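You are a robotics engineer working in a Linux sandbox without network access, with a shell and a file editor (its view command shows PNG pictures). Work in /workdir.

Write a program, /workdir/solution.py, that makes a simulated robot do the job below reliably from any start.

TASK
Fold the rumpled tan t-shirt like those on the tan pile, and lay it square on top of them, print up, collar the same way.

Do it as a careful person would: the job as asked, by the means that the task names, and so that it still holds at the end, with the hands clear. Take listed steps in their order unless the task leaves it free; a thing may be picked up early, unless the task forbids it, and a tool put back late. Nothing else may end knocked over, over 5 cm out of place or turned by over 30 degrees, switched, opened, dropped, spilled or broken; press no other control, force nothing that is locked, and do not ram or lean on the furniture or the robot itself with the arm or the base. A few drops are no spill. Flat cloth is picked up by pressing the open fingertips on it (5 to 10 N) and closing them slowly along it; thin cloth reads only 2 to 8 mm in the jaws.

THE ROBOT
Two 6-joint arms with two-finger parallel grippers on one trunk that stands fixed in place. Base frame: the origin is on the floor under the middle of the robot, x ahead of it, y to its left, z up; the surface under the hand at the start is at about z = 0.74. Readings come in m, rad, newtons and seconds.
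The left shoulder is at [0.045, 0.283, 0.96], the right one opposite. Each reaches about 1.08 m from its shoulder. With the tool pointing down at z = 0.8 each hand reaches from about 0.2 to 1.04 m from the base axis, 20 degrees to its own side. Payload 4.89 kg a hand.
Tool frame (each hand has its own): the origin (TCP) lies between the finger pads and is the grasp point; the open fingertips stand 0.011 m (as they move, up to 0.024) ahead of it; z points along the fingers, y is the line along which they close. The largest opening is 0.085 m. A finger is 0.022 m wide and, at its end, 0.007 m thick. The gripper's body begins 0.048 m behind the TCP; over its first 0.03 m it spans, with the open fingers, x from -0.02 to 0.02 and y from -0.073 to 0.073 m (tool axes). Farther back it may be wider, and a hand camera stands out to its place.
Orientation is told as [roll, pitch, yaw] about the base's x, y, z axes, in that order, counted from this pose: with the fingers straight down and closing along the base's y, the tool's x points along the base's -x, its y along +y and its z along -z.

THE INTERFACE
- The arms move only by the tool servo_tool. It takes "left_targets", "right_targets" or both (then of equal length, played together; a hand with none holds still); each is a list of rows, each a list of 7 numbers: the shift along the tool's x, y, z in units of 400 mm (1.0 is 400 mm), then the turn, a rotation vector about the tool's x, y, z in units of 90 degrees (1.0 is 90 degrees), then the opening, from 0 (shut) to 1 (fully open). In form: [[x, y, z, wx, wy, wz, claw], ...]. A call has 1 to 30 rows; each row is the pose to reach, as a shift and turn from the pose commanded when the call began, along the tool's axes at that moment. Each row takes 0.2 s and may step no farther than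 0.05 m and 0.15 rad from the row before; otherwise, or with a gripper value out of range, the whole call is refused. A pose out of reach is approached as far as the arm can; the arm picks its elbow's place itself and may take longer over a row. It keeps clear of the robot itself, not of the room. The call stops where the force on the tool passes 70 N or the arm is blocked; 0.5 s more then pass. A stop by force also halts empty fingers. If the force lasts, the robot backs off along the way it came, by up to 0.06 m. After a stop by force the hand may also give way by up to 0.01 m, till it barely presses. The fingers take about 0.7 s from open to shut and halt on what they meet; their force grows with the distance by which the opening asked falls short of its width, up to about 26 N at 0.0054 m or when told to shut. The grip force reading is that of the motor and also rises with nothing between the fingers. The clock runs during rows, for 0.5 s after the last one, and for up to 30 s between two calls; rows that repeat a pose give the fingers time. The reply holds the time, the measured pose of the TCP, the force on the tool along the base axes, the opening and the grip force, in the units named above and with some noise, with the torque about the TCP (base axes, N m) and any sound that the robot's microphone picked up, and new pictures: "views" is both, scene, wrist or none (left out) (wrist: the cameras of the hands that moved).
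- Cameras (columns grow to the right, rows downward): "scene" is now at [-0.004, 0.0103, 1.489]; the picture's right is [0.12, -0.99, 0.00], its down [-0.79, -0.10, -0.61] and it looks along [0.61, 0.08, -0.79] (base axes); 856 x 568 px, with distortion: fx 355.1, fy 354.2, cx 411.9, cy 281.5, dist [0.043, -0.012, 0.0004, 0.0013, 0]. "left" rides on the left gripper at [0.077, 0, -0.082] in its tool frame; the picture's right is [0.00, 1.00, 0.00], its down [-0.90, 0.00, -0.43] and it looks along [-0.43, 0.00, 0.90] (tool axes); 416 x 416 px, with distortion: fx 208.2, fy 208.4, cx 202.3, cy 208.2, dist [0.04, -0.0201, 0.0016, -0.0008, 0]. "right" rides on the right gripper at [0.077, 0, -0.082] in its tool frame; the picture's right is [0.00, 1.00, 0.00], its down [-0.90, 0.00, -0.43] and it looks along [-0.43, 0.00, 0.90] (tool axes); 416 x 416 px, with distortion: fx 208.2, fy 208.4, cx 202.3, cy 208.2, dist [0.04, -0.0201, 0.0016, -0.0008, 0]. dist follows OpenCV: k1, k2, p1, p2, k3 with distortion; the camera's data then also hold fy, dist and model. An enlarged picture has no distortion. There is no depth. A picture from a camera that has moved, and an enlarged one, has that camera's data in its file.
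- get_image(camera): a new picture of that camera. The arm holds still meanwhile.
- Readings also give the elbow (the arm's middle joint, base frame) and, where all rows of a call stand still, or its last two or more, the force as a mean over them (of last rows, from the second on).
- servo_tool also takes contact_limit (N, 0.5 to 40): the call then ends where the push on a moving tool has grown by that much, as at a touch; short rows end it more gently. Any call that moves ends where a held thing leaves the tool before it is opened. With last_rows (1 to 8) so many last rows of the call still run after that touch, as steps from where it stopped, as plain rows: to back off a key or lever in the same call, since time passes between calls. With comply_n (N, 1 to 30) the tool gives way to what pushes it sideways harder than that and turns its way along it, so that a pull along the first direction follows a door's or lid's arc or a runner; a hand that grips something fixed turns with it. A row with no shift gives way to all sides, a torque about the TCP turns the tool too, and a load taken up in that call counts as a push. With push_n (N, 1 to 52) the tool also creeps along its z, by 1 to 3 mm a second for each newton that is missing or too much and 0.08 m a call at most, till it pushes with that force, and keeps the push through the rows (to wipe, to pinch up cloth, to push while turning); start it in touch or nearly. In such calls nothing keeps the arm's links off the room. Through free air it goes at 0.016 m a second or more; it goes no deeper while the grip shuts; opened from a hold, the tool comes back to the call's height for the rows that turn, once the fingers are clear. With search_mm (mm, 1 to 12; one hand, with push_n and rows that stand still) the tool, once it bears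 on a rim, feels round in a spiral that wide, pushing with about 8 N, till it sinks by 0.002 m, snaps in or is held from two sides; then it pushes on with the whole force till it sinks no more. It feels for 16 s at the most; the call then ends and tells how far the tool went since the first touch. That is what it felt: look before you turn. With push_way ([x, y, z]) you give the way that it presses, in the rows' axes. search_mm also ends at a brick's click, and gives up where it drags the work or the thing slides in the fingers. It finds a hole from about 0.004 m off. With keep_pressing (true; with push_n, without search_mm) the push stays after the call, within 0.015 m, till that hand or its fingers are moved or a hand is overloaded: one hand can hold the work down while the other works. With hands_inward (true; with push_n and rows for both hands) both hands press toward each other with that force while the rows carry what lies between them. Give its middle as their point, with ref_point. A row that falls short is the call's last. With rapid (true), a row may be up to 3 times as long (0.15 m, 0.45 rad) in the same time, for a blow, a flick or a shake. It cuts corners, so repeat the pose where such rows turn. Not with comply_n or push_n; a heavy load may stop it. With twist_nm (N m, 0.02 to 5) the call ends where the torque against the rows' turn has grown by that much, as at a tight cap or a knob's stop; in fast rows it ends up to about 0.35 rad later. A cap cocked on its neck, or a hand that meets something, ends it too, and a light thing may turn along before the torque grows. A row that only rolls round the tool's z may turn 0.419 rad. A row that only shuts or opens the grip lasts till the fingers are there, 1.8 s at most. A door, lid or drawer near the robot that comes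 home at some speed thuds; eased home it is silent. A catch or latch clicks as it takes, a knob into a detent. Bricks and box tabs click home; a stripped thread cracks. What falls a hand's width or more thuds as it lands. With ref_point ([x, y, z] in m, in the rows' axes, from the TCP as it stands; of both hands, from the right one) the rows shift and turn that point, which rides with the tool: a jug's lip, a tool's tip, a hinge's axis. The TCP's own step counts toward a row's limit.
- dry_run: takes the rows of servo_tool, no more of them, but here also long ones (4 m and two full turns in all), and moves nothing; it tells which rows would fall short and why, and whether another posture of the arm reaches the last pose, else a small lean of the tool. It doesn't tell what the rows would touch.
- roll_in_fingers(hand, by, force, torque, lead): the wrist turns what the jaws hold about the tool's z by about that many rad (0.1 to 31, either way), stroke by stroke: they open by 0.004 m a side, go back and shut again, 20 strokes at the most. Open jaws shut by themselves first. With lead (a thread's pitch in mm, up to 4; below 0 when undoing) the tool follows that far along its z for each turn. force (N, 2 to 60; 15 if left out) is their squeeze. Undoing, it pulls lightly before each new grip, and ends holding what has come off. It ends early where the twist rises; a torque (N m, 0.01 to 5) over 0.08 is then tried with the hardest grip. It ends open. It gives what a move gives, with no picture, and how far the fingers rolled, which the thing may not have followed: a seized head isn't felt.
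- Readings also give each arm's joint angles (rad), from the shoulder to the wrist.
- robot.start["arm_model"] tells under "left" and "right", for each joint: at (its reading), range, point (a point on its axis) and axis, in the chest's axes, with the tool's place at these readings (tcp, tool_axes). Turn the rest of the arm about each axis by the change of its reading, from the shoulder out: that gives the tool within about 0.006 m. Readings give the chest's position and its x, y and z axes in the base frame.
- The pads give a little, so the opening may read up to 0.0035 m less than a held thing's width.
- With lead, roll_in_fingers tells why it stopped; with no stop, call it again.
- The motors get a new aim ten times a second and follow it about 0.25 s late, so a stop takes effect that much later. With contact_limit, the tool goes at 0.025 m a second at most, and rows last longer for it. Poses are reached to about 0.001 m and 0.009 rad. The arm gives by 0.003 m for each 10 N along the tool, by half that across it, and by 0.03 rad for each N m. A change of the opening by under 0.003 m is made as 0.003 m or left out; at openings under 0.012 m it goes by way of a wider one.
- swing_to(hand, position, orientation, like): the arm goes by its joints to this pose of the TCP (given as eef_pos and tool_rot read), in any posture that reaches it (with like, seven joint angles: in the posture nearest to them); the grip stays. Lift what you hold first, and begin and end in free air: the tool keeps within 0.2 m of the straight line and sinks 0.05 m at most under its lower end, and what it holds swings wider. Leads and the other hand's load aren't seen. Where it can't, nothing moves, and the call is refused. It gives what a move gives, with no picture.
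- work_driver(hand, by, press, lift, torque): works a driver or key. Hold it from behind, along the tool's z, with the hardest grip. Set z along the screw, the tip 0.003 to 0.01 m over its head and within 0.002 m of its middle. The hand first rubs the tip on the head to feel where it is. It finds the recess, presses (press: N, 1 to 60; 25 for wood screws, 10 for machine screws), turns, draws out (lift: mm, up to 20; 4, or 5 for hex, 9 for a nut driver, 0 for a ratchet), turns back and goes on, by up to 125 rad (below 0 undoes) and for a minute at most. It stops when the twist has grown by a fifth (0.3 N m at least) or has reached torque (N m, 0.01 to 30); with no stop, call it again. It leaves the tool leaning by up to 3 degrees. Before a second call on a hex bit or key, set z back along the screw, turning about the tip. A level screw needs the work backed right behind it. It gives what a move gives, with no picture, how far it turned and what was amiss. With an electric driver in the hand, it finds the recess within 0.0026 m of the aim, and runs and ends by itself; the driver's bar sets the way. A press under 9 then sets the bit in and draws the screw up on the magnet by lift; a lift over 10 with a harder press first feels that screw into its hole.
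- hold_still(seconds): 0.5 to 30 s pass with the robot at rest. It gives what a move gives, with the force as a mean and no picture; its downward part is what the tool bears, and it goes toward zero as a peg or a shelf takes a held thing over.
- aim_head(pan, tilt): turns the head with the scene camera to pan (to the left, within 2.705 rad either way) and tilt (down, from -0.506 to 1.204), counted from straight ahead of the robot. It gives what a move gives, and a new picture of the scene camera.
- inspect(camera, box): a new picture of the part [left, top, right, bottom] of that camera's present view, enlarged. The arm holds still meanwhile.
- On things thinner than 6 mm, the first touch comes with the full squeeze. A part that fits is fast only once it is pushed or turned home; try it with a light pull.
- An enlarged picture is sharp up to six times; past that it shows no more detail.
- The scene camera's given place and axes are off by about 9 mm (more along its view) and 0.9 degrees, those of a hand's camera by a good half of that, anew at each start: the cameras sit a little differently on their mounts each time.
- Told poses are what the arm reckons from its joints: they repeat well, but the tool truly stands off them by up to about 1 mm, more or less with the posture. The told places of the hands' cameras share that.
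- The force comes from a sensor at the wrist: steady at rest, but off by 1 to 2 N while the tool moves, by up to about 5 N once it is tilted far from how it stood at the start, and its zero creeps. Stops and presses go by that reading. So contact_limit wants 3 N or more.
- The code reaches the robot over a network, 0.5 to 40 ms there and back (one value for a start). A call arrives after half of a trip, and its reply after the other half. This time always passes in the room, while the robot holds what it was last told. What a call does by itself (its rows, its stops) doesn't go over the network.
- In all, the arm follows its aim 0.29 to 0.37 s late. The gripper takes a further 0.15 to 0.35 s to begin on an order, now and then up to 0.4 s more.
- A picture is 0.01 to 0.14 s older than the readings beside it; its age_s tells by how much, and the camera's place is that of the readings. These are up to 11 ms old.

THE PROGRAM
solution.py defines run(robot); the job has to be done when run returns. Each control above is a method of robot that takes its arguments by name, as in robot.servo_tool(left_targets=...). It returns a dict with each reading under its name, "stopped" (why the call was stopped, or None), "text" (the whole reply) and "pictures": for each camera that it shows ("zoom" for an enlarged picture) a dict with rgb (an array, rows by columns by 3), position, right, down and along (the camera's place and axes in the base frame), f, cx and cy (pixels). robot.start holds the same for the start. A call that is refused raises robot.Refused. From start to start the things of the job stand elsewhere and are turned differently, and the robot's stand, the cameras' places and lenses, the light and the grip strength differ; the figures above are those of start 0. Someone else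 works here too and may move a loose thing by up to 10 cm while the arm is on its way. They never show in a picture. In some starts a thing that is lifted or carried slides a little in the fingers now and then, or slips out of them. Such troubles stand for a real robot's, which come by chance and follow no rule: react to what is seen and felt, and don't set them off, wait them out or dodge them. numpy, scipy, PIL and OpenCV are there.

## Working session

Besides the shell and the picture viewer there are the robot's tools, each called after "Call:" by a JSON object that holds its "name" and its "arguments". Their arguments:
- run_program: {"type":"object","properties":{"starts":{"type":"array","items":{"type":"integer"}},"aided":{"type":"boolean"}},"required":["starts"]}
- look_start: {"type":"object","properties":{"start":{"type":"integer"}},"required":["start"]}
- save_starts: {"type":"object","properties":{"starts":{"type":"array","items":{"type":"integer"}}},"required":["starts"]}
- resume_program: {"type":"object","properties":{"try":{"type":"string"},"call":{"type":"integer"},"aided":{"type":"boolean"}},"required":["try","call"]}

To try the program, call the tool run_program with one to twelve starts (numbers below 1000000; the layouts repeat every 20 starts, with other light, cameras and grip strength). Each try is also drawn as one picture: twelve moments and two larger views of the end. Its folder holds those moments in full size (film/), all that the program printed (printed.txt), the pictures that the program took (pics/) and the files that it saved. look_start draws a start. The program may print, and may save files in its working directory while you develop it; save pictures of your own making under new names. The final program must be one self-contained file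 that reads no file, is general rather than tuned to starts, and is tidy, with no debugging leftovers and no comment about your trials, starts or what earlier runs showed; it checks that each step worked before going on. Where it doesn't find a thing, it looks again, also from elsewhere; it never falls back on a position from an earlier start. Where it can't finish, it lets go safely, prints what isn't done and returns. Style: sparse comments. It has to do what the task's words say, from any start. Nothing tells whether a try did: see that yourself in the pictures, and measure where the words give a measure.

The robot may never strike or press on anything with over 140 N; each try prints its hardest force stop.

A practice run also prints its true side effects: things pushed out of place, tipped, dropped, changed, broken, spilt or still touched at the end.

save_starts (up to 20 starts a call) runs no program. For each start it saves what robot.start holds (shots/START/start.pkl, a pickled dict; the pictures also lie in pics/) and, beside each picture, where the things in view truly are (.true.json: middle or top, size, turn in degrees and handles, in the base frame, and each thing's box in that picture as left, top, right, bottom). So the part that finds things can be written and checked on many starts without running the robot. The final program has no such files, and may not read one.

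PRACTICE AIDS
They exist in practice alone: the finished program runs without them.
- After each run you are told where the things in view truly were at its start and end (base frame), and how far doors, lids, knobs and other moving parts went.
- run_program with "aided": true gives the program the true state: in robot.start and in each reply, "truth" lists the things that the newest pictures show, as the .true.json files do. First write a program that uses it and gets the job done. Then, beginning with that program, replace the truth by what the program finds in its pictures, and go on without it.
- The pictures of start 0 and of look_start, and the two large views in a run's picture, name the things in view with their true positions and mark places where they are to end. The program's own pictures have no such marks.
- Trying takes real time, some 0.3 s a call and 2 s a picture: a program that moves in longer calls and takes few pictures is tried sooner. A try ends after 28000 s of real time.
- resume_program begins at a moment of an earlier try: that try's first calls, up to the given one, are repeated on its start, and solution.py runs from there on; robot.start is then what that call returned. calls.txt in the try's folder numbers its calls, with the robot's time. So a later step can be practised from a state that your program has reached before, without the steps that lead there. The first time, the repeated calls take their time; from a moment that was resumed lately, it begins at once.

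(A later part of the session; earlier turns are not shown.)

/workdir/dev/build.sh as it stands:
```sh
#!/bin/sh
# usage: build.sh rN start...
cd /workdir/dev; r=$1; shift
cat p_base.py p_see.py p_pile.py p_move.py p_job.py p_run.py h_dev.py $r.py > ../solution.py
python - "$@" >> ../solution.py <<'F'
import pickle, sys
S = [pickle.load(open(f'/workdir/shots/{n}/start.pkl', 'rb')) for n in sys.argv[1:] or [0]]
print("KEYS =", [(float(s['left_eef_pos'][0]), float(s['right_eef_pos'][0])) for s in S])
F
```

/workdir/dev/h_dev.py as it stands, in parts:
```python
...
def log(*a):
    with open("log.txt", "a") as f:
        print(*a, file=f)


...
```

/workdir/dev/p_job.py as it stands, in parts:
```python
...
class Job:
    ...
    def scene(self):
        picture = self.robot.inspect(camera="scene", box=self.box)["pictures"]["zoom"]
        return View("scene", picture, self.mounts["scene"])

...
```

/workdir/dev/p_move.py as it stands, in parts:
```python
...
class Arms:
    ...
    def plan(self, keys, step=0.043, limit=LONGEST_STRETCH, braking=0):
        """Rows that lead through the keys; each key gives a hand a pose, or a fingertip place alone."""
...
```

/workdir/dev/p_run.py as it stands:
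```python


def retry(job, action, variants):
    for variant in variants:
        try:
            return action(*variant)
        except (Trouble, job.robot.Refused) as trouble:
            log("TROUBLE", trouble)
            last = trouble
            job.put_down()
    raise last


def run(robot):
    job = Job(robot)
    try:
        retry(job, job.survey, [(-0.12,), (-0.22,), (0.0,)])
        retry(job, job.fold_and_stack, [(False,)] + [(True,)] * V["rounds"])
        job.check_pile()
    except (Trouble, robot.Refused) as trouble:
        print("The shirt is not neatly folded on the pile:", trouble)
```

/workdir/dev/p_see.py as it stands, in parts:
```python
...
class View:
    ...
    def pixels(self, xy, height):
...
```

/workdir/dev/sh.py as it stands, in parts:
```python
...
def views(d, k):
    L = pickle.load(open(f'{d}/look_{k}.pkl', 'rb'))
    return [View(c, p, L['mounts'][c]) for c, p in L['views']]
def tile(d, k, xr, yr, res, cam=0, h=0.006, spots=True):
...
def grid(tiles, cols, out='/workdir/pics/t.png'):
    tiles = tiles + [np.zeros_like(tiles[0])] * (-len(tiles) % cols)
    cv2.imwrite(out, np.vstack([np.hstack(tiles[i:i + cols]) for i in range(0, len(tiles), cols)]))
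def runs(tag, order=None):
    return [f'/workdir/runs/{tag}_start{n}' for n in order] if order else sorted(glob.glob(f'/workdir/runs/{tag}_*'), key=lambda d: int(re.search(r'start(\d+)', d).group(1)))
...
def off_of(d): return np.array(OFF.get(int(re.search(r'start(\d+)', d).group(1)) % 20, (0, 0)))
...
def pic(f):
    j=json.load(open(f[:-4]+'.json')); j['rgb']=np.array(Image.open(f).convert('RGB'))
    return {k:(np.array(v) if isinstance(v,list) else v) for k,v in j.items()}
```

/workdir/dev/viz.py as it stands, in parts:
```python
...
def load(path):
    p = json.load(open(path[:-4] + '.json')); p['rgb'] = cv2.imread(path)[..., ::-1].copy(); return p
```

```bash
cd /workdir; cat > dev/r13.py <<'E'


OPTIONS = dict(rounds=0, flap=0.097, inside=0.042, f2=9, u2=0.139, near=0.133, W=0.264, u3=0.31, hem=0.08,
               bites=([0.044],) * 8 + ([0.016, 0.028, 0.044], [0.021, 0.044], [0.025, 0.044], [0.019, 0.044]),
               behind=0.016, slant5=0.15, scoop=0.14, start5=0.035, clear5=0.055, ahead5=0.55, last5=0.014, slide=9, reach=0.955)
E
dev/build.sh r13 112 114 107 110 105 109 104 113 111 100 101 118 && python dev/fake2.py 111 2>&1 | cut -c1-150 | tail -5
```

```text
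  65 stack/take_all_layers n=5 clear 0.029 (6, 6, 4) st 0.209..0.774 q6 2.11 sinq5 0.94 [0.44 0.22 0.85] 8 [0.59 0.21 0.85] 19
  77 stack/take_all_layers n=4 clear 0.028 (6, 6, 3) st 0.226..0.765 q6 2.12 sinq5 0.96 [0.44 0.22 0.85] 8 [0.59 0.21 0.85] 17
  78 attempt/stack n=30 clear 0.039 (6, 6, 0) st 0.315..0.772 q6 2.37 sinq5 0.71 [ 0.3  -0.46  1.12] 47 [ 0.29 -0.67  1.12] 0
The shirt is not neatly folded on the pile: the shirt is not on the pile
  time 205 calls 87
```

Call:
{"name": "run_program", "arguments": {"starts": [112,114,107,110,105,109,104,113,111,100,101,118]}}

```text
start 112: the program ran to its end; ended at 236 s after 89 calls; force stops 0; side effects: none; picture: runs/017_start112/film.png
truly, at the start (base frame, m): tan t-shirt middle [0.656, 0.124, 0.751], its own corners (two of the hem, then the upper outer ends) [[0.728, 0.087, 0.764], [0.501, 0.216, 0.763], [0.732, -0.173, 0.741], [0.583, 0.419, 0.741]], the middle of its top edge [0.858, 0.188, 0.742], 46% lying open; stew carton middle [0.724, 0.759, 0.809], turned -91.0 degrees; folded tan t-shirt middle [0.616, -0.462, 0.769], turned -89.0 degrees; folded tan t-shirt middle [0.622, -0.458, 0.749], turned -91.0 degrees; heater sleeve middle [0.724, 0.806, 0.806], turned -91.0 degrees
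truly, at the end (base frame, m): tan t-shirt middle [0.591, -0.48, 0.793], its own corners (two of the hem, then the upper outer ends) [[0.727, -0.434, 0.785], [0.714, -0.499, 0.791], [0.554, -0.516, 0.796], [0.619, -0.517, 0.806]], the middle of its top edge [0.779, -0.48, 0.781], 29% lying open; folded tan t-shirt middle [0.617, -0.462, 0.769], turned -89.0 degrees; folded tan t-shirt middle [0.622, -0.458, 0.749], turned -91.0 degrees

start 114: the program ran to its end; ended at 266 s after 103 calls; force stops 0; side effects: none; picture: runs/017_start114/film.png
truly, at the start (base frame, m): tan t-shirt middle [0.639, 0.075, 0.751], its own corners (two of the hem, then the upper outer ends) [[0.704, 0.026, 0.764], [0.504, 0.194, 0.763], [0.66, -0.23, 0.741], [0.621, 0.379, 0.741]], the middle of its top edge [0.849, 0.102, 0.742], 46% lying open; folded tan t-shirt middle [0.616, -0.513, 0.769], turned -89.0 degrees
truly, at the end (base frame, m): tan t-shirt middle [0.568, -0.507, 0.801], its own corners (two of the hem, then the upper outer ends) [[0.431, -0.631, 0.76], [0.667, -0.468, 0.802], [0.61, -0.537, 0.809], [0.557, -0.408, 0.78]], the middle of its top edge [0.677, -0.39, 0.793], 22% lying open; folded tan t-shirt middle [0.616, -0.513, 0.769], turned -89.0 degrees; folded tan t-shirt middle [0.622, -0.508, 0.749], turned -91.0 degrees

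start 107: the program ran to its end; ended at 232 s after 88 calls; force stops 0; side effects: none; picture: runs/017_start107/film.png
truly, at the start (base frame, m): tan t-shirt middle [0.661, 0.041, 0.751], its own corners (two of the hem, then the upper outer ends) [[0.722, -0.012, 0.764], [0.535, 0.17, 0.764], [0.66, -0.265, 0.741], [0.665, 0.345, 0.741]], the middle of its top edge [0.873, 0.053, 0.742], 46% lying open; folded tan t-shirt middle [0.616, -0.563, 0.769], turned -89.0 degrees; folded tan t-shirt middle [0.622, -0.558, 0.749], turned -91.0 degrees; stew carton middle [0.724, 0.659, 0.809], turned -91.0 degrees; heater sleeve middle [0.724, 0.706, 0.806], turned -91.0 degrees
truly, at the end (base frame, m): tan t-shirt middle [0.591, -0.578, 0.793], its own corners (two of the hem, then the upper outer ends) [[0.74, -0.542, 0.781], [0.716, -0.617, 0.789], [0.548, -0.666, 0.793], [0.61, -0.583, 0.785]], the middle of its top edge [0.778, -0.582, 0.781], 29% lying open; folded tan t-shirt middle [0.616, -0.563, 0.769], turned -89.0 degrees; folded tan t-shirt middle [0.622, -0.558, 0.749], turned -91.0 degrees
The shirt is not neatly folded on the pile: the shirt does not lie square on the pile

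start 110: the program ran to its end; ended at 245 s after 91 calls; force stops 0; side effects: none; picture: runs/017_start110/film.png
truly, at the start (base frame, m): tan t-shirt middle [0.551, 0.04, 0.751], its own corners (two of the hem, then the upper outer ends) [[0.627, 0.01, 0.764], [0.389, 0.117, 0.763], [0.655, -0.249, 0.741], [0.452, 0.327, 0.741]], the middle of its top edge [0.747, 0.123, 0.742], 46% lying open
truly, at the end (base frame, m): tan t-shirt middle [0.496, -0.535, 0.792], its own corners (two of the hem, then the upper outer ends) [[0.644, -0.513, 0.784], [0.628, -0.576, 0.788], [0.454, -0.548, 0.786], [0.558, -0.57, 0.803]], the middle of its top edge [0.68, -0.55, 0.781], 28% lying open; folded tan t-shirt middle [0.516, -0.513, 0.769], turned -89.0 degrees; folded tan t-shirt middle [0.522, -0.508, 0.749], turned -91.0 degrees

start 105: the program ran to its end; ended at 212 s after 78 calls; force stops 0; side effects: none; picture: runs/017_start105/film.png
truly, at the start (base frame, m): tan t-shirt middle [0.582, -0.064, 0.751], its own corners (two of the hem, then the upper outer ends) [[0.659, -0.091, 0.764], [0.417, 0.006, 0.763], [0.697, -0.348, 0.741], [0.471, 0.219, 0.741]], the middle of its top edge [0.774, 0.026, 0.742], 46% lying open; folded tan t-shirt middle [0.566, -0.612, 0.769], turned -89.0 degrees; folded tan t-shirt middle [0.572, -0.608, 0.749], turned -91.0 degrees
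truly, at the end (base frame, m): tan t-shirt middle [0.54, -0.618, 0.793], its own corners (two of the hem, then the upper outer ends) [[0.669, -0.585, 0.786], [0.676, -0.669, 0.79], [0.526, -0.648, 0.791], [0.518, -0.562, 0.797]], the middle of its top edge [0.726, -0.632, 0.781], 29% lying open; folded tan t-shirt middle [0.567, -0.612, 0.769], turned -89.0 degrees; folded tan t-shirt middle [0.572, -0.608, 0.749], turned -91.0 degrees; stew carton middle [0.674, 0.609, 0.809], turned -91.0 degrees; heater sleeve middle [0.674, 0.656, 0.806], turned -91.0 degrees

start 109: the program ran to its end; ended at 203 s after 77 calls; force stops 0; side effects: none; picture: runs/017_start109/film.png
truly, at the start (base frame, m): tan t-shirt middle [0.613, -0.06, 0.751], its own corners (two of the hem, then the upper outer ends) [[0.68, -0.107, 0.764], [0.475, 0.054, 0.764], [0.645, -0.365, 0.741], [0.586, 0.243, 0.741]], the middle of its top edge [0.823, -0.026, 0.742], 46% lying open; folded tan t-shirt middle [0.566, -0.612, 0.769], turned -89.0 degrees; folded tan t-shirt middle [0.572, -0.608, 0.749], turned -91.0 degrees
truly, at the end (base frame, m): tan t-shirt middle [0.541, -0.61, 0.793], its own corners (two of the hem, then the upper outer ends) [[0.683, -0.571, 0.784], [0.673, -0.654, 0.789], [0.51, -0.643, 0.797], [0.55, -0.58, 0.786]], the middle of its top edge [0.726, -0.611, 0.781], 28% lying open; folded tan t-shirt middle [0.567, -0.612, 0.769], turned -89.0 degrees; folded tan t-shirt middle [0.572, -0.608, 0.749], turned -91.0 degrees; stew carton middle [0.674, 0.609, 0.809], turned -91.0 degrees; heater sleeve middle [0.674, 0.656, 0.806], turned -91.0 degrees

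start 104: the program ran to its end; ended at 232 s after 90 calls; force stops 0; side effects: none; picture: runs/017_start104/film.png
truly, at the start (base frame, m): tan t-shirt middle [0.53, -0.01, 0.751], its own corners (two of the hem, then the upper outer ends) [[0.602, -0.046, 0.764], [0.375, 0.082, 0.763], [0.607, -0.306, 0.741], [0.456, 0.285, 0.741]], the middle of its top edge [0.732, 0.056, 0.742], 46% lying open; folded tan t-shirt middle [0.516, -0.563, 0.769], turned -89.0 degrees; folded tan t-shirt middle [0.522, -0.558, 0.749], turned -91.0 degrees
truly, at the end (base frame, m): tan t-shirt middle [0.495, -0.565, 0.791], its own corners (two of the hem, then the upper outer ends) [[0.643, -0.512, 0.782], [0.634, -0.624, 0.79], [0.475, -0.598, 0.789], [0.545, -0.607, 0.805]], the middle of its top edge [0.678, -0.567, 0.781], 29% lying open; folded tan t-shirt middle [0.516, -0.563, 0.769], turned -89.0 degrees; folded tan t-shirt middle [0.522, -0.558, 0.749], turned -91.0 degrees

start 113: the program ran to its end; ended at 218 s after 78 calls; force stops 0; side effects: none; picture: runs/017_start113/film.png
truly, at the start (base frame, m): tan t-shirt middle [0.568, 0.01, 0.751], its own corners (two of the hem, then the upper outer ends) [[0.644, -0.018, 0.764], [0.404, 0.083, 0.763], [0.679, -0.276, 0.741], [0.461, 0.294, 0.741]], the middle of its top edge [0.761, 0.098, 0.742], 46% lying open; folded tan t-shirt middle [0.516, -0.563, 0.769], turned -89.0 degrees; folded tan t-shirt middle [0.522, -0.558, 0.749], turned -91.0 degrees
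truly, at the end (base frame, m): tan t-shirt middle [0.491, -0.573, 0.793], its own corners (two of the hem, then the upper outer ends) [[0.637, -0.535, 0.783], [0.615, -0.603, 0.788], [0.478, -0.583, 0.785], [0.517, -0.601, 0.81]], the middle of its top edge [0.673, -0.564, 0.781], 27% lying open; folded tan t-shirt middle [0.516, -0.563, 0.769], turned -89.0 degrees; folded tan t-shirt middle [0.522, -0.558, 0.749], turned -91.0 degrees; stew carton middle [0.624, 0.659, 0.809], turned -91.0 degrees

start 111: the program ran to its end; ended at 276 s after 108 calls; force stops 0; side effects: none; picture: runs/017_start111/film.png
truly, at the start (base frame, m): tan t-shirt middle [0.544, -0.002, 0.751], its own corners (two of the hem, then the upper outer ends) [[0.619, -0.032, 0.764], [0.383, 0.077, 0.763], [0.645, -0.291, 0.741], [0.447, 0.286, 0.741]], the middle of its top edge [0.74, 0.079, 0.742], 46% lying open; folded tan t-shirt middle [0.516, -0.612, 0.769], turned -89.0 degrees; folded tan t-shirt middle [0.522, -0.608, 0.749], turned -91.0 degrees
truly, at the end (base frame, m): tan t-shirt middle [0.493, -0.623, 0.793], its own corners (two of the hem, then the upper outer ends) [[0.646, -0.565, 0.784], [0.633, -0.651, 0.789], [0.461, -0.681, 0.788], [0.48, -0.612, 0.785]], the middle of its top edge [0.675, -0.62, 0.781], 28% lying open; folded tan t-shirt middle [0.517, -0.612, 0.769], turned -89.0 degrees; folded tan t-shirt middle [0.522, -0.608, 0.749], turned -91.0 degrees; stew carton middle [0.624, 0.609, 0.809], turned -91.0 degrees; heater sleeve middle [0.624, 0.656, 0.806], turned -91.0 degrees

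start 100: the program ran to its end; ended at 231 s after 93 calls; force stops 0; side effects: none; picture: runs/017_start100/film.png
truly, at the start (base frame, m): tan t-shirt middle [0.564, 0.019, 0.751], its own corners (two of the hem, then the upper outer ends) [[0.628, -0.031, 0.764], [0.432, 0.141, 0.764], [0.579, -0.287, 0.741], [0.553, 0.323, 0.741]], the middle of its top edge [0.775, 0.041, 0.742], 46% lying open; folded tan t-shirt middle [0.516, -0.563, 0.769], turned -89.0 degrees; folded tan t-shirt middle [0.522, -0.558, 0.749], turned -91.0 degrees
truly, at the end (base frame, m): tan t-shirt middle [0.495, -0.584, 0.794], its own corners (two of the hem, then the upper outer ends) [[0.625, -0.569, 0.786], [0.616, -0.633, 0.79], [0.493, -0.599, 0.791], [0.478, -0.529, 0.797]], the middle of its top edge [0.687, -0.609, 0.781], 29% lying open; folded tan t-shirt middle [0.516, -0.563, 0.769], turned -89.0 degrees; folded tan t-shirt middle [0.522, -0.558, 0.749], turned -91.0 degrees; stew carton middle [0.624, 0.659, 0.809], turned -91.0 degrees
The shirt is not neatly folded on the pile: the shirt does not lie square on the pile

start 101: the program ran to its end; ended at 243 s after 92 calls; force stops 0; side effects: none; picture: runs/017_start101/film.png
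truly, at the start (base frame, m): tan t-shirt middle [0.557, 0.055, 0.751], its own corners (two of the hem, then the upper outer ends) [[0.625, 0.011, 0.764], [0.414, 0.164, 0.764], [0.6, -0.248, 0.741], [0.518, 0.357, 0.741]], the middle of its top edge [0.765, 0.098, 0.742], 46% lying open; stew carton middle [0.624, 0.659, 0.809], turned -91.0 degrees; folded tan t-shirt middle [0.516, -0.563, 0.769], turned -89.0 degrees; folded tan t-shirt middle [0.522, -0.558, 0.749], turned -91.0 degrees
truly, at the end (base frame, m): tan t-shirt middle [0.488, -0.58, 0.794], its own corners (two of the hem, then the upper outer ends) [[0.629, -0.526, 0.781], [0.605, -0.604, 0.79], [0.456, -0.6, 0.784], [0.52, -0.61, 0.798]], the middle of its top edge [0.675, -0.577, 0.781], 27% lying open; folded tan t-shirt middle [0.516, -0.563, 0.769], turned -89.0 degrees; folded tan t-shirt middle [0.522, -0.558, 0.749], turned -91.0 degrees

start 118: the program ran to its end; ended at 264 s after 104 calls; force stops 0; side effects: none; picture: runs/017_start118/film.png
truly, at the start (base frame, m): tan t-shirt middle [0.646, 0.019, 0.751], its own corners (two of the hem, then the upper outer ends) [[0.716, -0.022, 0.764], [0.498, 0.12, 0.763], [0.704, -0.282, 0.741], [0.592, 0.318, 0.741]], the middle of its top edge [0.852, 0.071, 0.742], 46% lying open; folded tan t-shirt middle [0.616, -0.513, 0.769], turned -89.0 degrees; folded tan t-shirt middle [0.622, -0.508, 0.749], turned -91.0 degrees
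truly, at the end (base frame, m): tan t-shirt middle [0.603, -0.52, 0.792], its own corners (two of the hem, then the upper outer ends) [[0.755, -0.466, 0.782], [0.747, -0.557, 0.791], [0.571, -0.522, 0.784], [0.654, -0.568, 0.799]], the middle of its top edge [0.782, -0.513, 0.781], 27% lying open; folded tan t-shirt middle [0.616, -0.513, 0.769], turned -89.0 degrees; folded tan t-shirt middle [0.622, -0.508, 0.749], turned -91.0 degrees
```

```bash
cd /workdir; for n in 112 114 107 110 105 109 104 113 111 100 101 118; do echo "== $n"; grep -h "NOTE\|CHECK\|MISSED\|TROUBLE" runs/017_start$n/log.txt | sed 's/np.float64//g' | cut -c1-150; done; cat > /tmp/a.py <<'E'
exec(open('/workdir/dev/sh.py').read())
R=runs('017',[112,114,107,110,105,109,104,113,111,100,101,118])
grid([tile(d,'end',(0.28,0.74),(-0.79,-0.34),0.0012,cam=1,h=.05) for d in R],4)
E
python /tmp/a.py
```

```text
== 112
MISSED the far corner is out of reach
NOTE lifted 0.044 [0.0, 0.0] [[0.4297, 0.2818], [0.7019, 0.2777]] []
CHECK 0.074 0.2861480712890625 0.345754474401474 [-0.017 -0.018 -0.019 -0.017] [ 0.009  0.01  -0.006 -0.006]
== 114
MISSED the far corner is out of reach
NOTE lifted 0.044 [0.0, 0.74] [[0.4396, 0.2524], [0.7021, 0.243]] []
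MISSED the hem stays behind
NOTE lifted 0.044 [0.0, 0.2] [[0.4396, 0.2524], [0.7021, 0.243]] []
CHECK 0.068 0.2986789047718048 0.3453983962535858 [-0.006  0.001 -0.005 -0.012] [ 0.013  0.018  0.001 -0.004]
== 107
MISSED the far corner is out of reach
NOTE lifted 0.044 [0.03, 0.0] [[0.4345, 0.1973], [0.6899, 0.1941]] []
CHECK 0.072 0.29812395572662354 0.3544521927833557 [-0.032 -0.025  0.002 -0.005] [ 0.019 -0.004 -0.012  0.011]
== 110
MISSED the far corner is out of reach
NOTE lifted 0.044 [0.0, 0.0] [[0.3795, 0.268], [0.6315, 0.2523]] []
CHECK 0.066 0.2939999997615814 0.35100001096725464 [-0.022 -0.017 -0.011 -0.016] [ 0.009  0.004 -0.005  0.001]
== 105
NOTE lifted 0.044 [0.0, 0.51] [[0.3838, 0.2852], [0.6467, 0.2892]] []
CHECK 0.068 0.29300928115844727 0.34795165061950684 [-0.018 -0.019 -0.001 -0.   ] [ 0.018  0.003 -0.012  0.003]
== 109
NOTE lifted 0.044 [0.0, 0.0] [[0.3841, 0.2776], [0.6519, 0.275]] []
CHECK 0.066 0.29585960507392883 0.35307273268699646 [-0.006  0.001  0.003 -0.004] [0.01  0.008 0.    0.002]
== 104
MISSED the far corner is out of reach
NOTE lifted 0.044 [0.0, 0.0] [[0.3786, 0.2097], [0.646, 0.2052]] []
CHECK 0.062000000000000006 0.2972728908061981 0.3552565276622772 [-0.012 -0.005  0.006 -0.002] [ 0.011  0.003 -0.005  0.004]
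== 113
NOTE lifted 0.044 [0.0, 0.65] [[0.3745, 0.3288], [0.6326, 0.3189]] []
CHECK 0.072 0.2811115086078644 0.34761837124824524 [-0.004 -0.013 -0.012 -0.003] [ 0.011  0.01  -0.002 -0.   ]
== 111
NOTE lifted 0.016 [1.0, 1.0] [[0.3695, 0.2883], [0.6344, 0.2848]] []
MISSED the hem stays behind
NOTE lifted 0.028 [1.0, 1.0] [[0.3695, 0.2883], [0.6344, 0.2848]] []
MISSED the hem stays behind
NOTE lifted 0.044 [0.0, 0.0] [[0.3695, 0.2883], [0.6344, 0.2848]] []
CHECK 0.066 0.2999999523162842 0.34499993920326233 [-0.022 -0.011 -0.002 -0.013] [ 0.012  0.004 -0.011 -0.003]
== 100
NOTE lifted 0.021 [1.0, 0.0] [[0.3763, 0.3261], [0.6305, 0.3215]] []
MISSED the hem stays behind
NOTE lifted 0.044 [0.2, 0.35] [[0.3763, 0.3261], [0.6305, 0.3215]] []
CHECK 0.072 0.30399271845817566 0.3471228778362274 [-0.037 -0.024  0.003 -0.011] [ 0.016 -0.007 -0.022  0.001]
== 101
NOTE lifted 0.025 [0.34, 0.14] [[0.3747, 0.3409], [0.6244, 0.3333]] []
MISSED the hem stays behind
NOTE lifted 0.044 [0.31, 0.4] [[0.3747, 0.3409], [0.6244, 0.3333]] []
CHECK 0.072 0.28127560019493103 0.35127705335617065 [-0.012 -0.018 -0.016 -0.01 ] [0.01  0.008 0.003 0.004]
== 118
MISSED the far corner is out of reach
NOTE lifted 0.019 [0.0, 0.99] [[0.4383, 0.2491], [0.6909, 0.2447]] []
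MISSED the hem stays behind
NOTE lifted 0.044 [0.0, 0.0] [[0.4383, 0.2491], [0.6909, 0.2447]] []
CHECK 0.06999999999999999 0.2789999544620514 0.3359999358654022 [-0.006 -0.012 -0.004  0.003] [ 0.011  0.004 -0.018 -0.01 ]
```

View /workdir/pics/t.png

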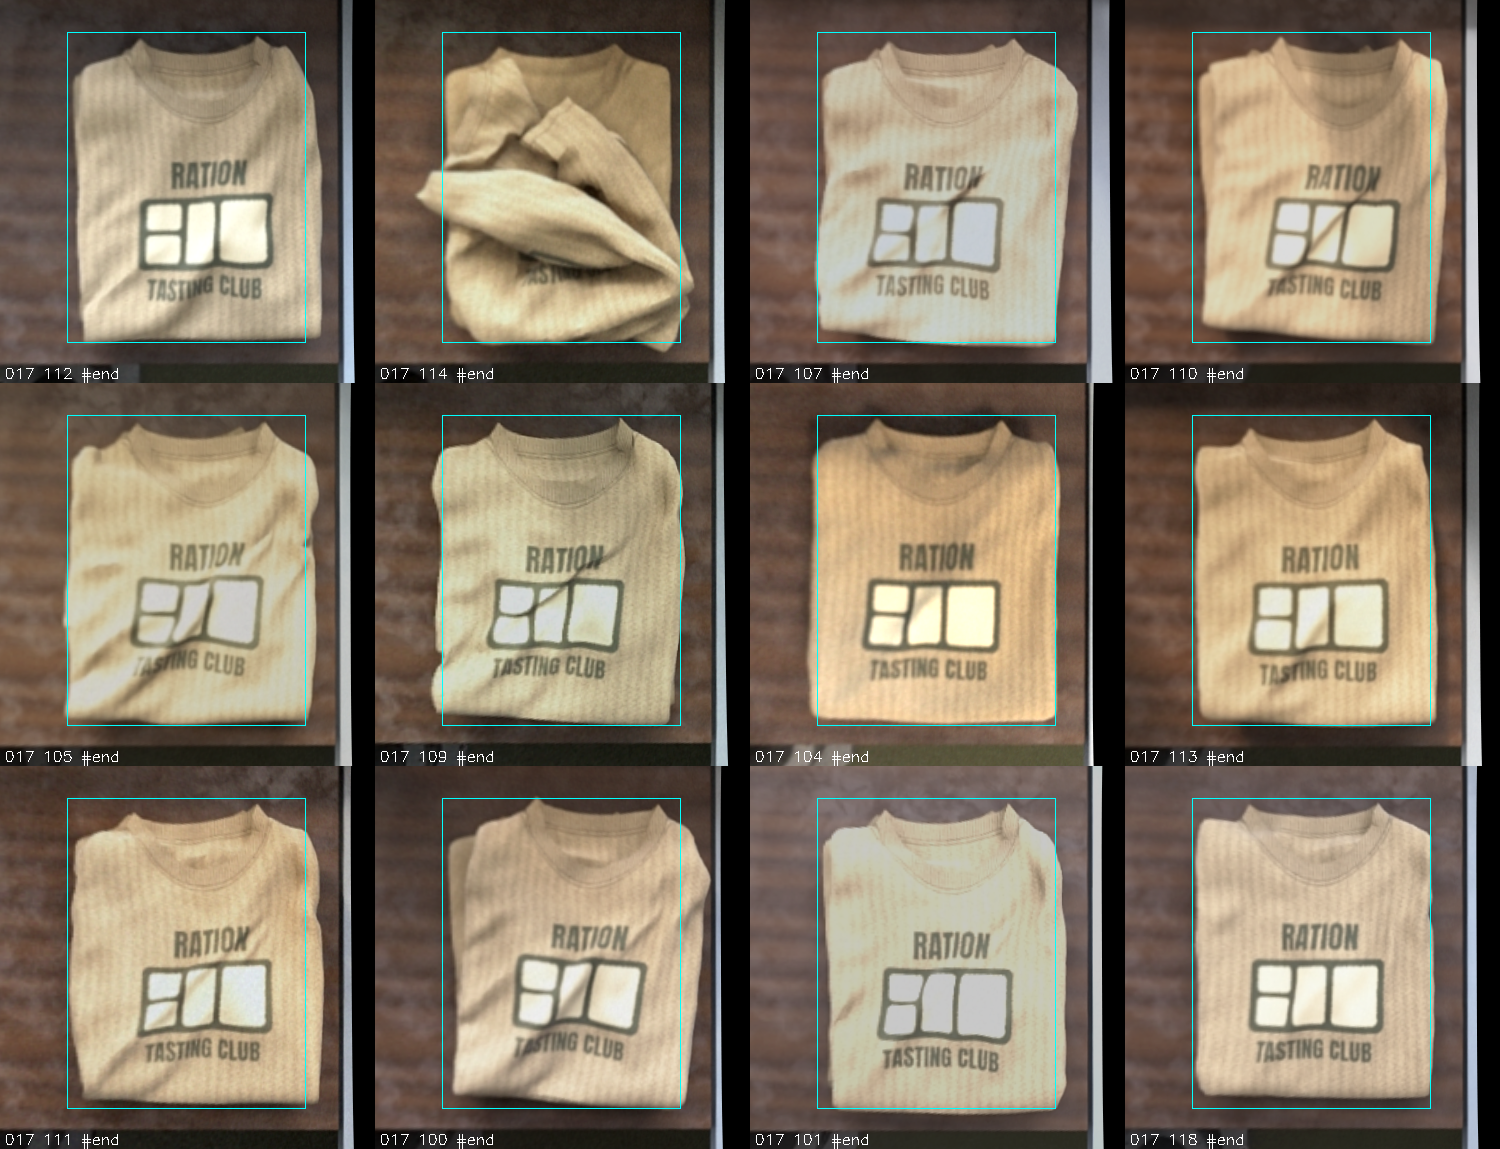

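```bash
cd /workdir; grep -v DRIFT runs/017_start114/log.txt | tail -42 | head -36 | sed 's/np.float64//g' | cut -c1-210; cat > /tmp/a.py <<'E'
exec(open('/workdir/dev/sh.py').read())
T=[]
for n,k in ((114,1),(114,2),(105,1),(113,1),(111,2),(100,1),(100,2),(101,1),(101,2),(118,1),(112,1),(109,1)):
    d=f'/workdir/runs/017_start{n}'
    V=views(d,f'lifted{k}')
    l=[x for x in open(d+'/log.txt') if x.startswith('NOTE')][k-1]
    hems=np.array(ast.literal_eval(l[l.index('[['):l.index(']]')+2]))
    for v,h,s in zip(V,hems,(1,-1)):
        im=np.ascontiguousarray(v.picture['rgb'][...,::-1]).copy()
        box=h+np.array([[.004*s,-.002],[.03*s,-.002],[.03*s,-.025],[.004*s,-.025]])
        c,r=v.pixels(box.astype('f4'),.003)
        cv2.polylines(im,[np.c_[c,r].astype('i4')],True,(0,0,255),1)
        im=im[:330,50:370]
        cv2.putText(im,f'{n} {k} {v.camera}',(4,15),0,.5,(255,255,255)); T.append(cv2.resize(im,(240,248)))
grid(T,8)
E
python /tmp/a.py
```

```text
LOOK 5 after call 69 []
PRINT 0.181
SPOTS 5 [[0.4481, 0.2279, -0.15], [0.6937, 0.2287, 0.15]]
REACH [(0.277), (0.795)] [(0.0), (0.22)]
70 approach/hover/travel t=183.8 real=1917 | l [0.444, 0.228, 0.834] F=[0.3, -1.1, 0.5] o=70.9 g=0.0 | r [0.696, 0.224, 0.832] F=[0.8, -1.0, -0.9] o=71.6 g=0.1 
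72 pinch/press/move t=185.7 real=1933 | l [0.445, 0.227, 0.771] F=[0.2, -1.4, 0.5] o=70.9 g=0.5 | r [0.696, 0.223, 0.773] F=[1.2, -1.6, 0.0] o=71.6 g=0.1 
73 pinch/press/stay t=187.0 real=1954 | l [0.446, 0.227, 0.763] F=[-0.3, -0.2, 1.5] o=70.9 g=0.4 | r [0.694, 0.225, 0.763] F=[1.0, -2.2, 2.8] o=72.0 g=0.8 
74 pinch/press/stay t=188.3 real=1974 | l [0.446, 0.228, 0.761] F=[-1.1, 0.2, 8.2] o=71.6 g=2.4 | r [0.694, 0.226, 0.762] F=[1.5, -3.9, 8.3] o=72.8 g=2.7 
75 take/take/pinch t=190.6 real=2031 | l [0.473, 0.223, 0.77] F=[-3.8, 0.4, 15.6] o=15.2 g=6.3 | r [0.669, 0.22, 0.772] F=[3.1, 0.9, 12.3] o=14.8 g=3.3 
76 pinch/grip/stay t=193.0 real=2122 | l [0.474, 0.223, 0.772] F=[-1.9, -0.6, 10.3] o=9.1 g=25.0 | r [0.668, 0.22, 0.772] F=[1.0, -1.2, 10.5] o=8.4 g=27.8 
77 take_all_layers/carry/move t=194.6 real=2175 | l [0.497, 0.149, 0.846] F=[0.1, -0.4, -0.3] o=8.4 g=23.3 | r [0.644, 0.146, 0.846] F=[0.1, -0.9, -0.8] o=7.2 g=25.4 
NOTE lifted 0.044 [0.0, 0.74] [[0.4396, 0.2524], [0.7021, 0.243]] []
78 take_all_layers/carry/move t=196.5 real=2220 | l [0.474, 0.223, 0.779] F=[-0.9, -1.5, 1.9] o=8.7 g=22.7 | r [0.668, 0.22, 0.779] F=[0.8, -2.0, 1.1] o=7.6 g=25.4 
79 let_go/grip/stay t=197.8 real=2249 | l [0.474, 0.223, 0.778] F=[-1.2, -1.1, 0.4] o=19.6 g=0.1 | r [0.668, 0.22, 0.778] F=[0.5, -1.1, -0.3] o=20.3 g=0.0 
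80 take_all_layers/let_go/move t=200.3 real=2295 | l [0.426, 0.23, 0.867] F=[0.5, -0.7, -0.5] o=19.6 g=0.0 | r [0.715, 0.219, 0.867] F=[1.8, -1.0, -1.2] o=20.3 g=0.0 
MISSED the hem stays behind
81 let_go/grip/stay t=201.6 real=2297 | l [0.426, 0.23, 0.867] F=[0.4, -0.3, -0.4] o=24.9 g=0.1 | r [0.715, 0.219, 0.867] F=[1.6, -0.9, -1.3] o=25.6 g=0.0 
82 put_down/let_go/move t=203.1 real=2300 | l [0.422, 0.231, 0.957] F=[0.0, -0.6, -0.4] o=24.9 g=0.0 | r [0.717, 0.21, 0.956] F=[1.3, -1.1, -0.5] o=25.6 g=0.1 
83 look/views_from/travel t=208.7 real=2307 | l [0.775, 0.266, 1.157] F=[-0.1, 0.1, -0.2] o=24.9 g=0.0 | r [0.774, -0.15, 1.158] F=[0.6, -0.7, -0.5] o=25.6 g=0.1 
LOOK 6 after call 84 []
PRINT 0.194
SPOTS 6 [[0.4481, 0.2279, -0.15], [0.6937, 0.2287, 0.15]]
REACH [(0.277), (0.795)] [(0.0), (0.22)]
85 approach/hover/travel t=214.8 real=2317 | l [0.446, 0.229, 0.834] F=[-0.4, -0.5, 0.3] o=71.2 g=0.0 | r [0.699, 0.225, 0.833] F=[0.4, -1.0, 0.0] o=71.2 g=0.0 
87 pinch/press/move t=216.7 real=2334 | l [0.446, 0.229, 0.771] F=[0.0, -0.8, 0.0] o=71.2 g=0.1 | r [0.7, 0.225, 0.772] F=[0.3, -0.8, 0.0] o=71.2 g=0.1 
88 pinch/press/stay t=218.0 real=2358 | l [0.447, 0.228, 0.762] F=[-0.4, -0.8, 1.5] o=71.6 g=0.1 | r [0.698, 0.228, 0.763] F=[0.8, -1.8, 4.0] o=71.6 g=1.4 
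89 pinch/press/stay t=219.3 real=2382 | l [0.447, 0.228, 0.761] F=[-1.8, 0.1, 8.4] o=72.4 g=2.4 | r [0.698, 0.228, 0.761] F=[1.4, -1.8, 7.0] o=72.4 g=1.8 
90 take/take/pinch t=222.4 real=2455 | l [0.474, 0.224, 0.77] F=[-3.5, 0.3, 14.3] o=13.7 g=1.8 | r [0.67, 0.224, 0.77] F=[-1.9, -1.7, 19.1] o=17.7 g=11.2 
91 pinch/grip/stay t=228.2 real=2618 | l [0.475, 0.224, 0.771] F=[1.0, -1.0, 10.2] o=7.2 g=14.8 | r [0.67, 0.223, 0.771] F=[-1.7, 0.9, 11.4] o=12.7 g=29.1 
92 take_all_layers/carry/move t=229.8 real=2651 | l [0.499, 0.151, 0.847] F=[-0.2, -0.5, -0.5] o=6.5 g=12.3 | r [0.647, 0.148, 0.844] F=[1.0, -0.1, -0.7] o=12.0 g=28.5 
NOTE lifted 0.044 [0.0, 0.2] [[0.4396, 0.2524], [0.7021, 0.243]] []
HELD ((0.11074008740391515), (0.11994062988572157)) ((-0.07795373762293759), (0.11581979994920093)) size 0.3720000000000006
94 stack/carry/move t=236.8 real=2759 | l [0.402, -0.388, 1.097] F=[1.5, 1.7, -1.3] o=6.1 g=11.9 | r [0.395, -0.595, 1.102] F=[0.8, 0.0, -0.8] o=11.6 g=27.0 
95 stack/carry/move t=240.8 real=2819 | l [0.669, -0.389, 0.813] F=[-1.5, -1.7, 1.7] o=6.1 g=12.6 | r [0.671, -0.598, 0.816] F=[-0.2, -1.2, 3.8] o=12.0 g=27.4 
96 let_go/grip/stay t=242.6 real=2846 | l [0.669, -0.389, 0.812] F=[-0.8, -0.9, -0.6] o=19.9 g=0.0 | r [0.671, -0.598, 0.817] F=[2.4, -0.7, -0.8] o=20.3 g=0.2 
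97 stack/let_go/move t=245.1 real=2879 | l [0.654, -0.333, 0.894] F=[-0.7, -0.9, -0.9] o=19.9 g=0.1 | r [0.663, -0.649, 0.898] F=[1.4, -0.8, -2.0] o=20.3 g=0.7 
```

View /workdir/pics/t.png

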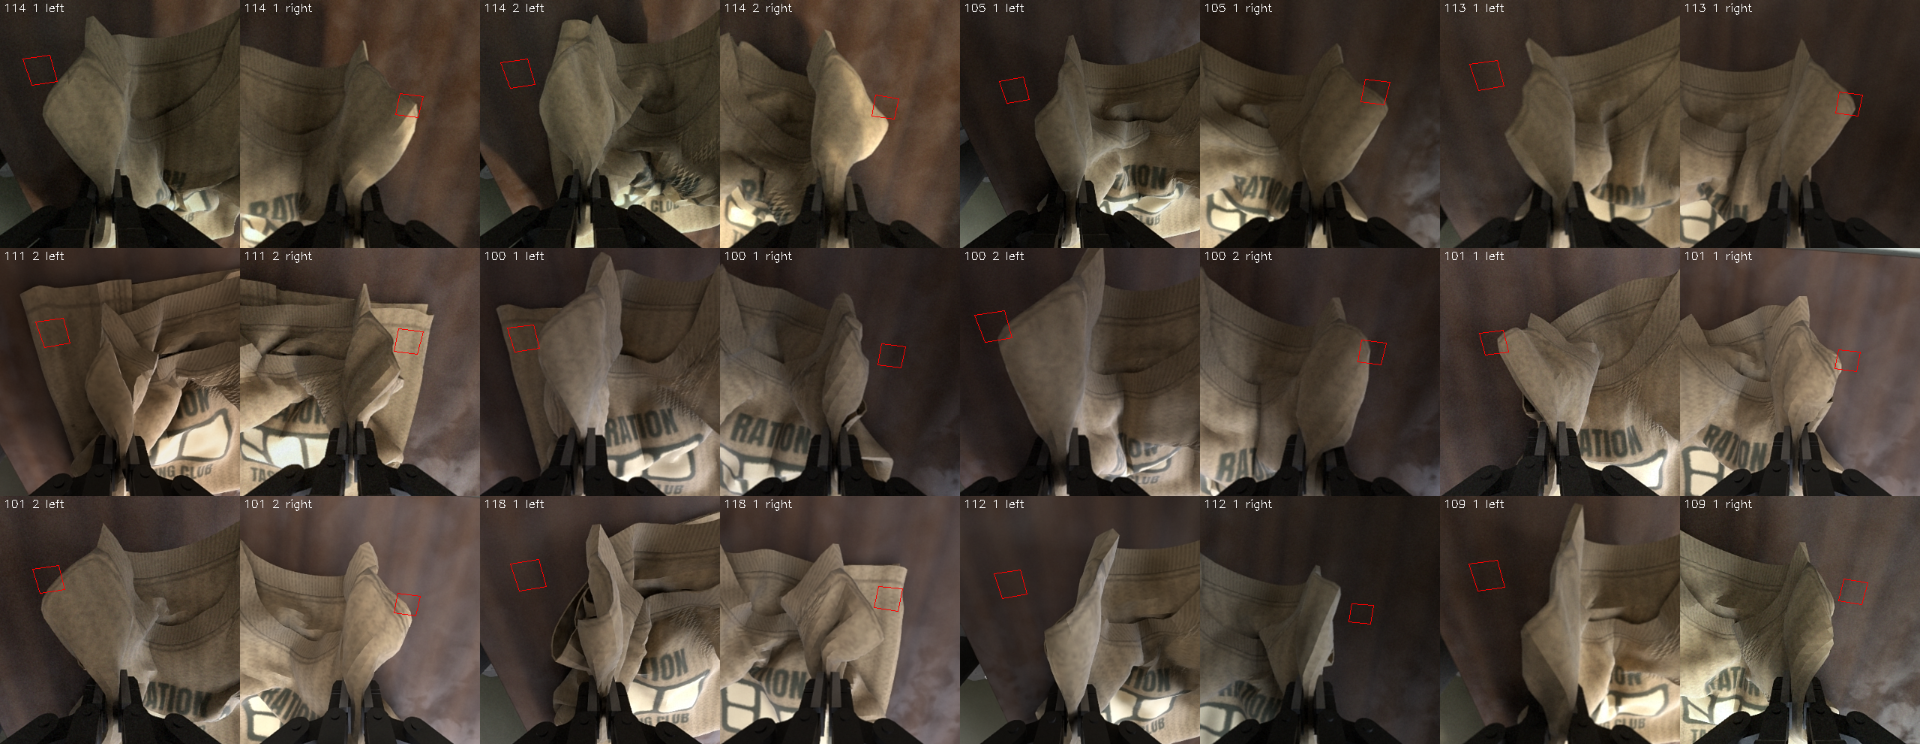

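```bash
cd /workdir; ls runs/017_start114/film runs/017_start114 | head -40 | tr '\n' ' '; cat > /tmp/a.py <<'E'
exec(open('/workdir/dev/sh.py').read())
T=[]
R=runs('017',[114,100,107,110,104,118])
for d in R:
    f=sorted(glob.glob(d+'/pics/*scene.png'))[-1]
    L=pickle.load(open(d+'/look_0.pkl','rb')); v=View('scene',pic(f),L['mounts']['scene'])
    xr,yr,res=(0.28,0.78),(-0.79,-0.32),.0015
    X,Y=np.meshgrid(xr[1]-res*np.arange(round((xr[1]-xr[0])/res)),yr[1]-res*np.arange(round((yr[1]-yr[0])/res)),indexing='ij')
    im=np.ascontiguousarray(v.plan(.05,(np.dstack([X,Y])+off_of(d)).astype('f4'))[0][...,::-1])
    px=lambda p: tuple(((np.array([xr[1],yr[1]])-p)/res)[::-1].round().astype(int).tolist())
    cv2.rectangle(im,px((.702,-.42)),px((.33,-.706)),(255,255,0),1)
    T.append(im)
T+=[tile(d,'end',xr,yr,res,cam=0,h=.05) for d in R]
grid(T,6)
E
python /tmp/a.py
```

```text
runs/017_start114: calls.txt film film.png log.txt look_0.pkl look_1.pkl look_2.pkl look_3.pkl look_4.pkl look_5.pkl look_6.pkl look_end.pkl look_lifted1.pkl look_lifted2.pkl pics printed.txt solution.py survey.pkl  runs/017_start114/film: 00_0s.png 01_14s.png 02_36s.png 03_56s.png 04_75s.png 05_96s.png 06_110s.png 07_136s.png 08_159s.png 09_195s.png 10_237s.png 11_266s.png 
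```

View /workdir/pics/t.png

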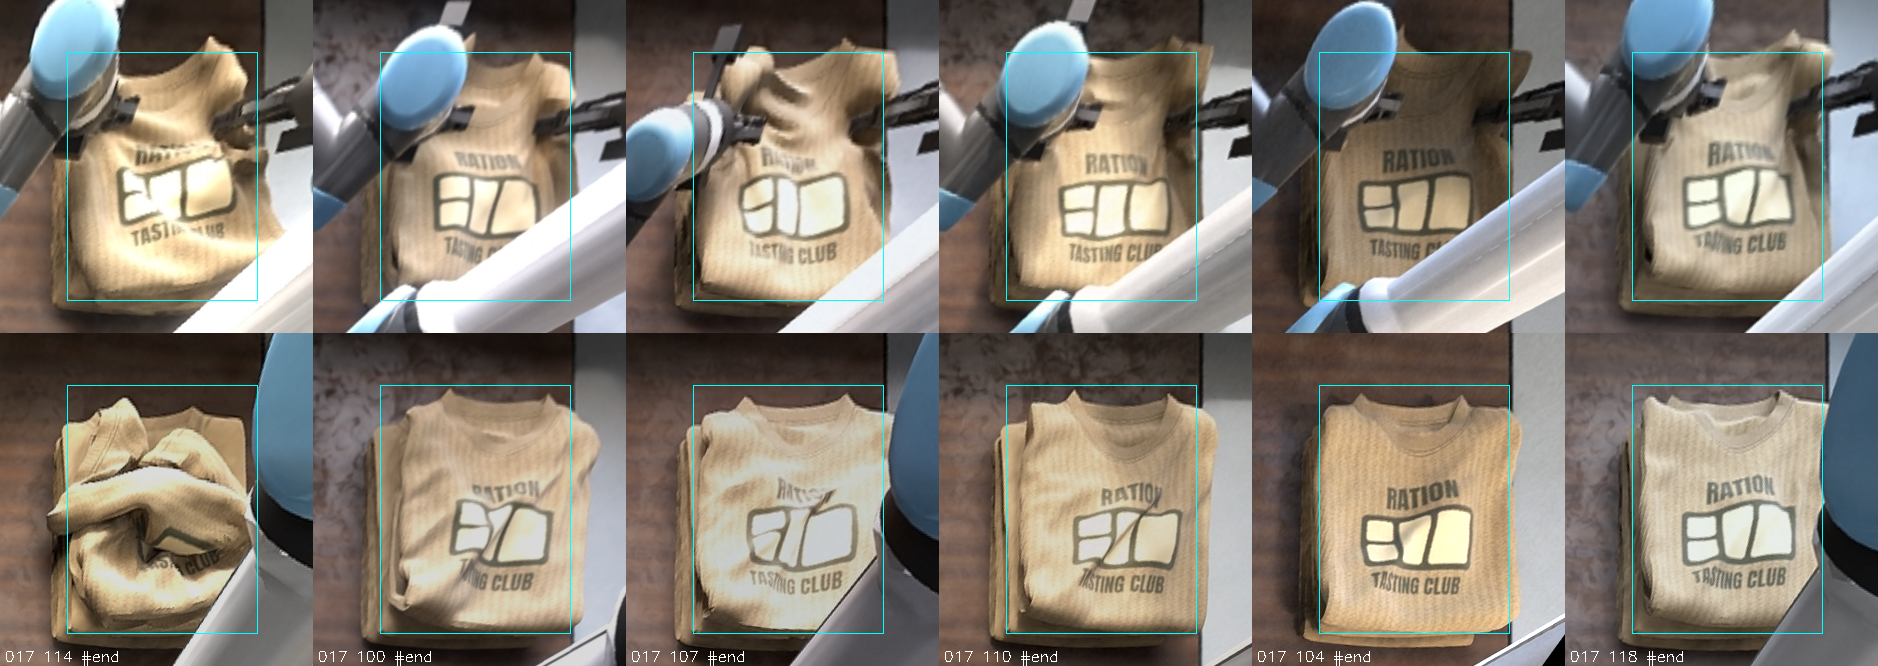

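```bash
cd /workdir; cat > /tmp/a.py <<'E'
exec(open('/workdir/dev/sh.py').read())
T=[]
for n,k in ((114,4),(114,5),(114,6),(112,5),(107,5),(110,5),(104,5),(118,5),(118,6),(111,4),(111,5),(111,6),(100,5),(101,5),(113,4)):
    d=f'/workdir/runs/017_start{n}'
    y=-.13 if (k>4 and n in (114,112,107,110,104,118)) else 0
    T.append(tile(d,k,(0.29,0.71),(-0.04+y,0.46+y),0.0014,cam=1,h=.012))
grid(T,5)
im=cv2.imread(sorted(glob.glob('/workdir/runs/017_start112/pics/*scene.png'))[1]); cv2.imwrite('/workdir/pics/u.png',im)
E
python /tmp/a.py
```

```text
(no output)
```

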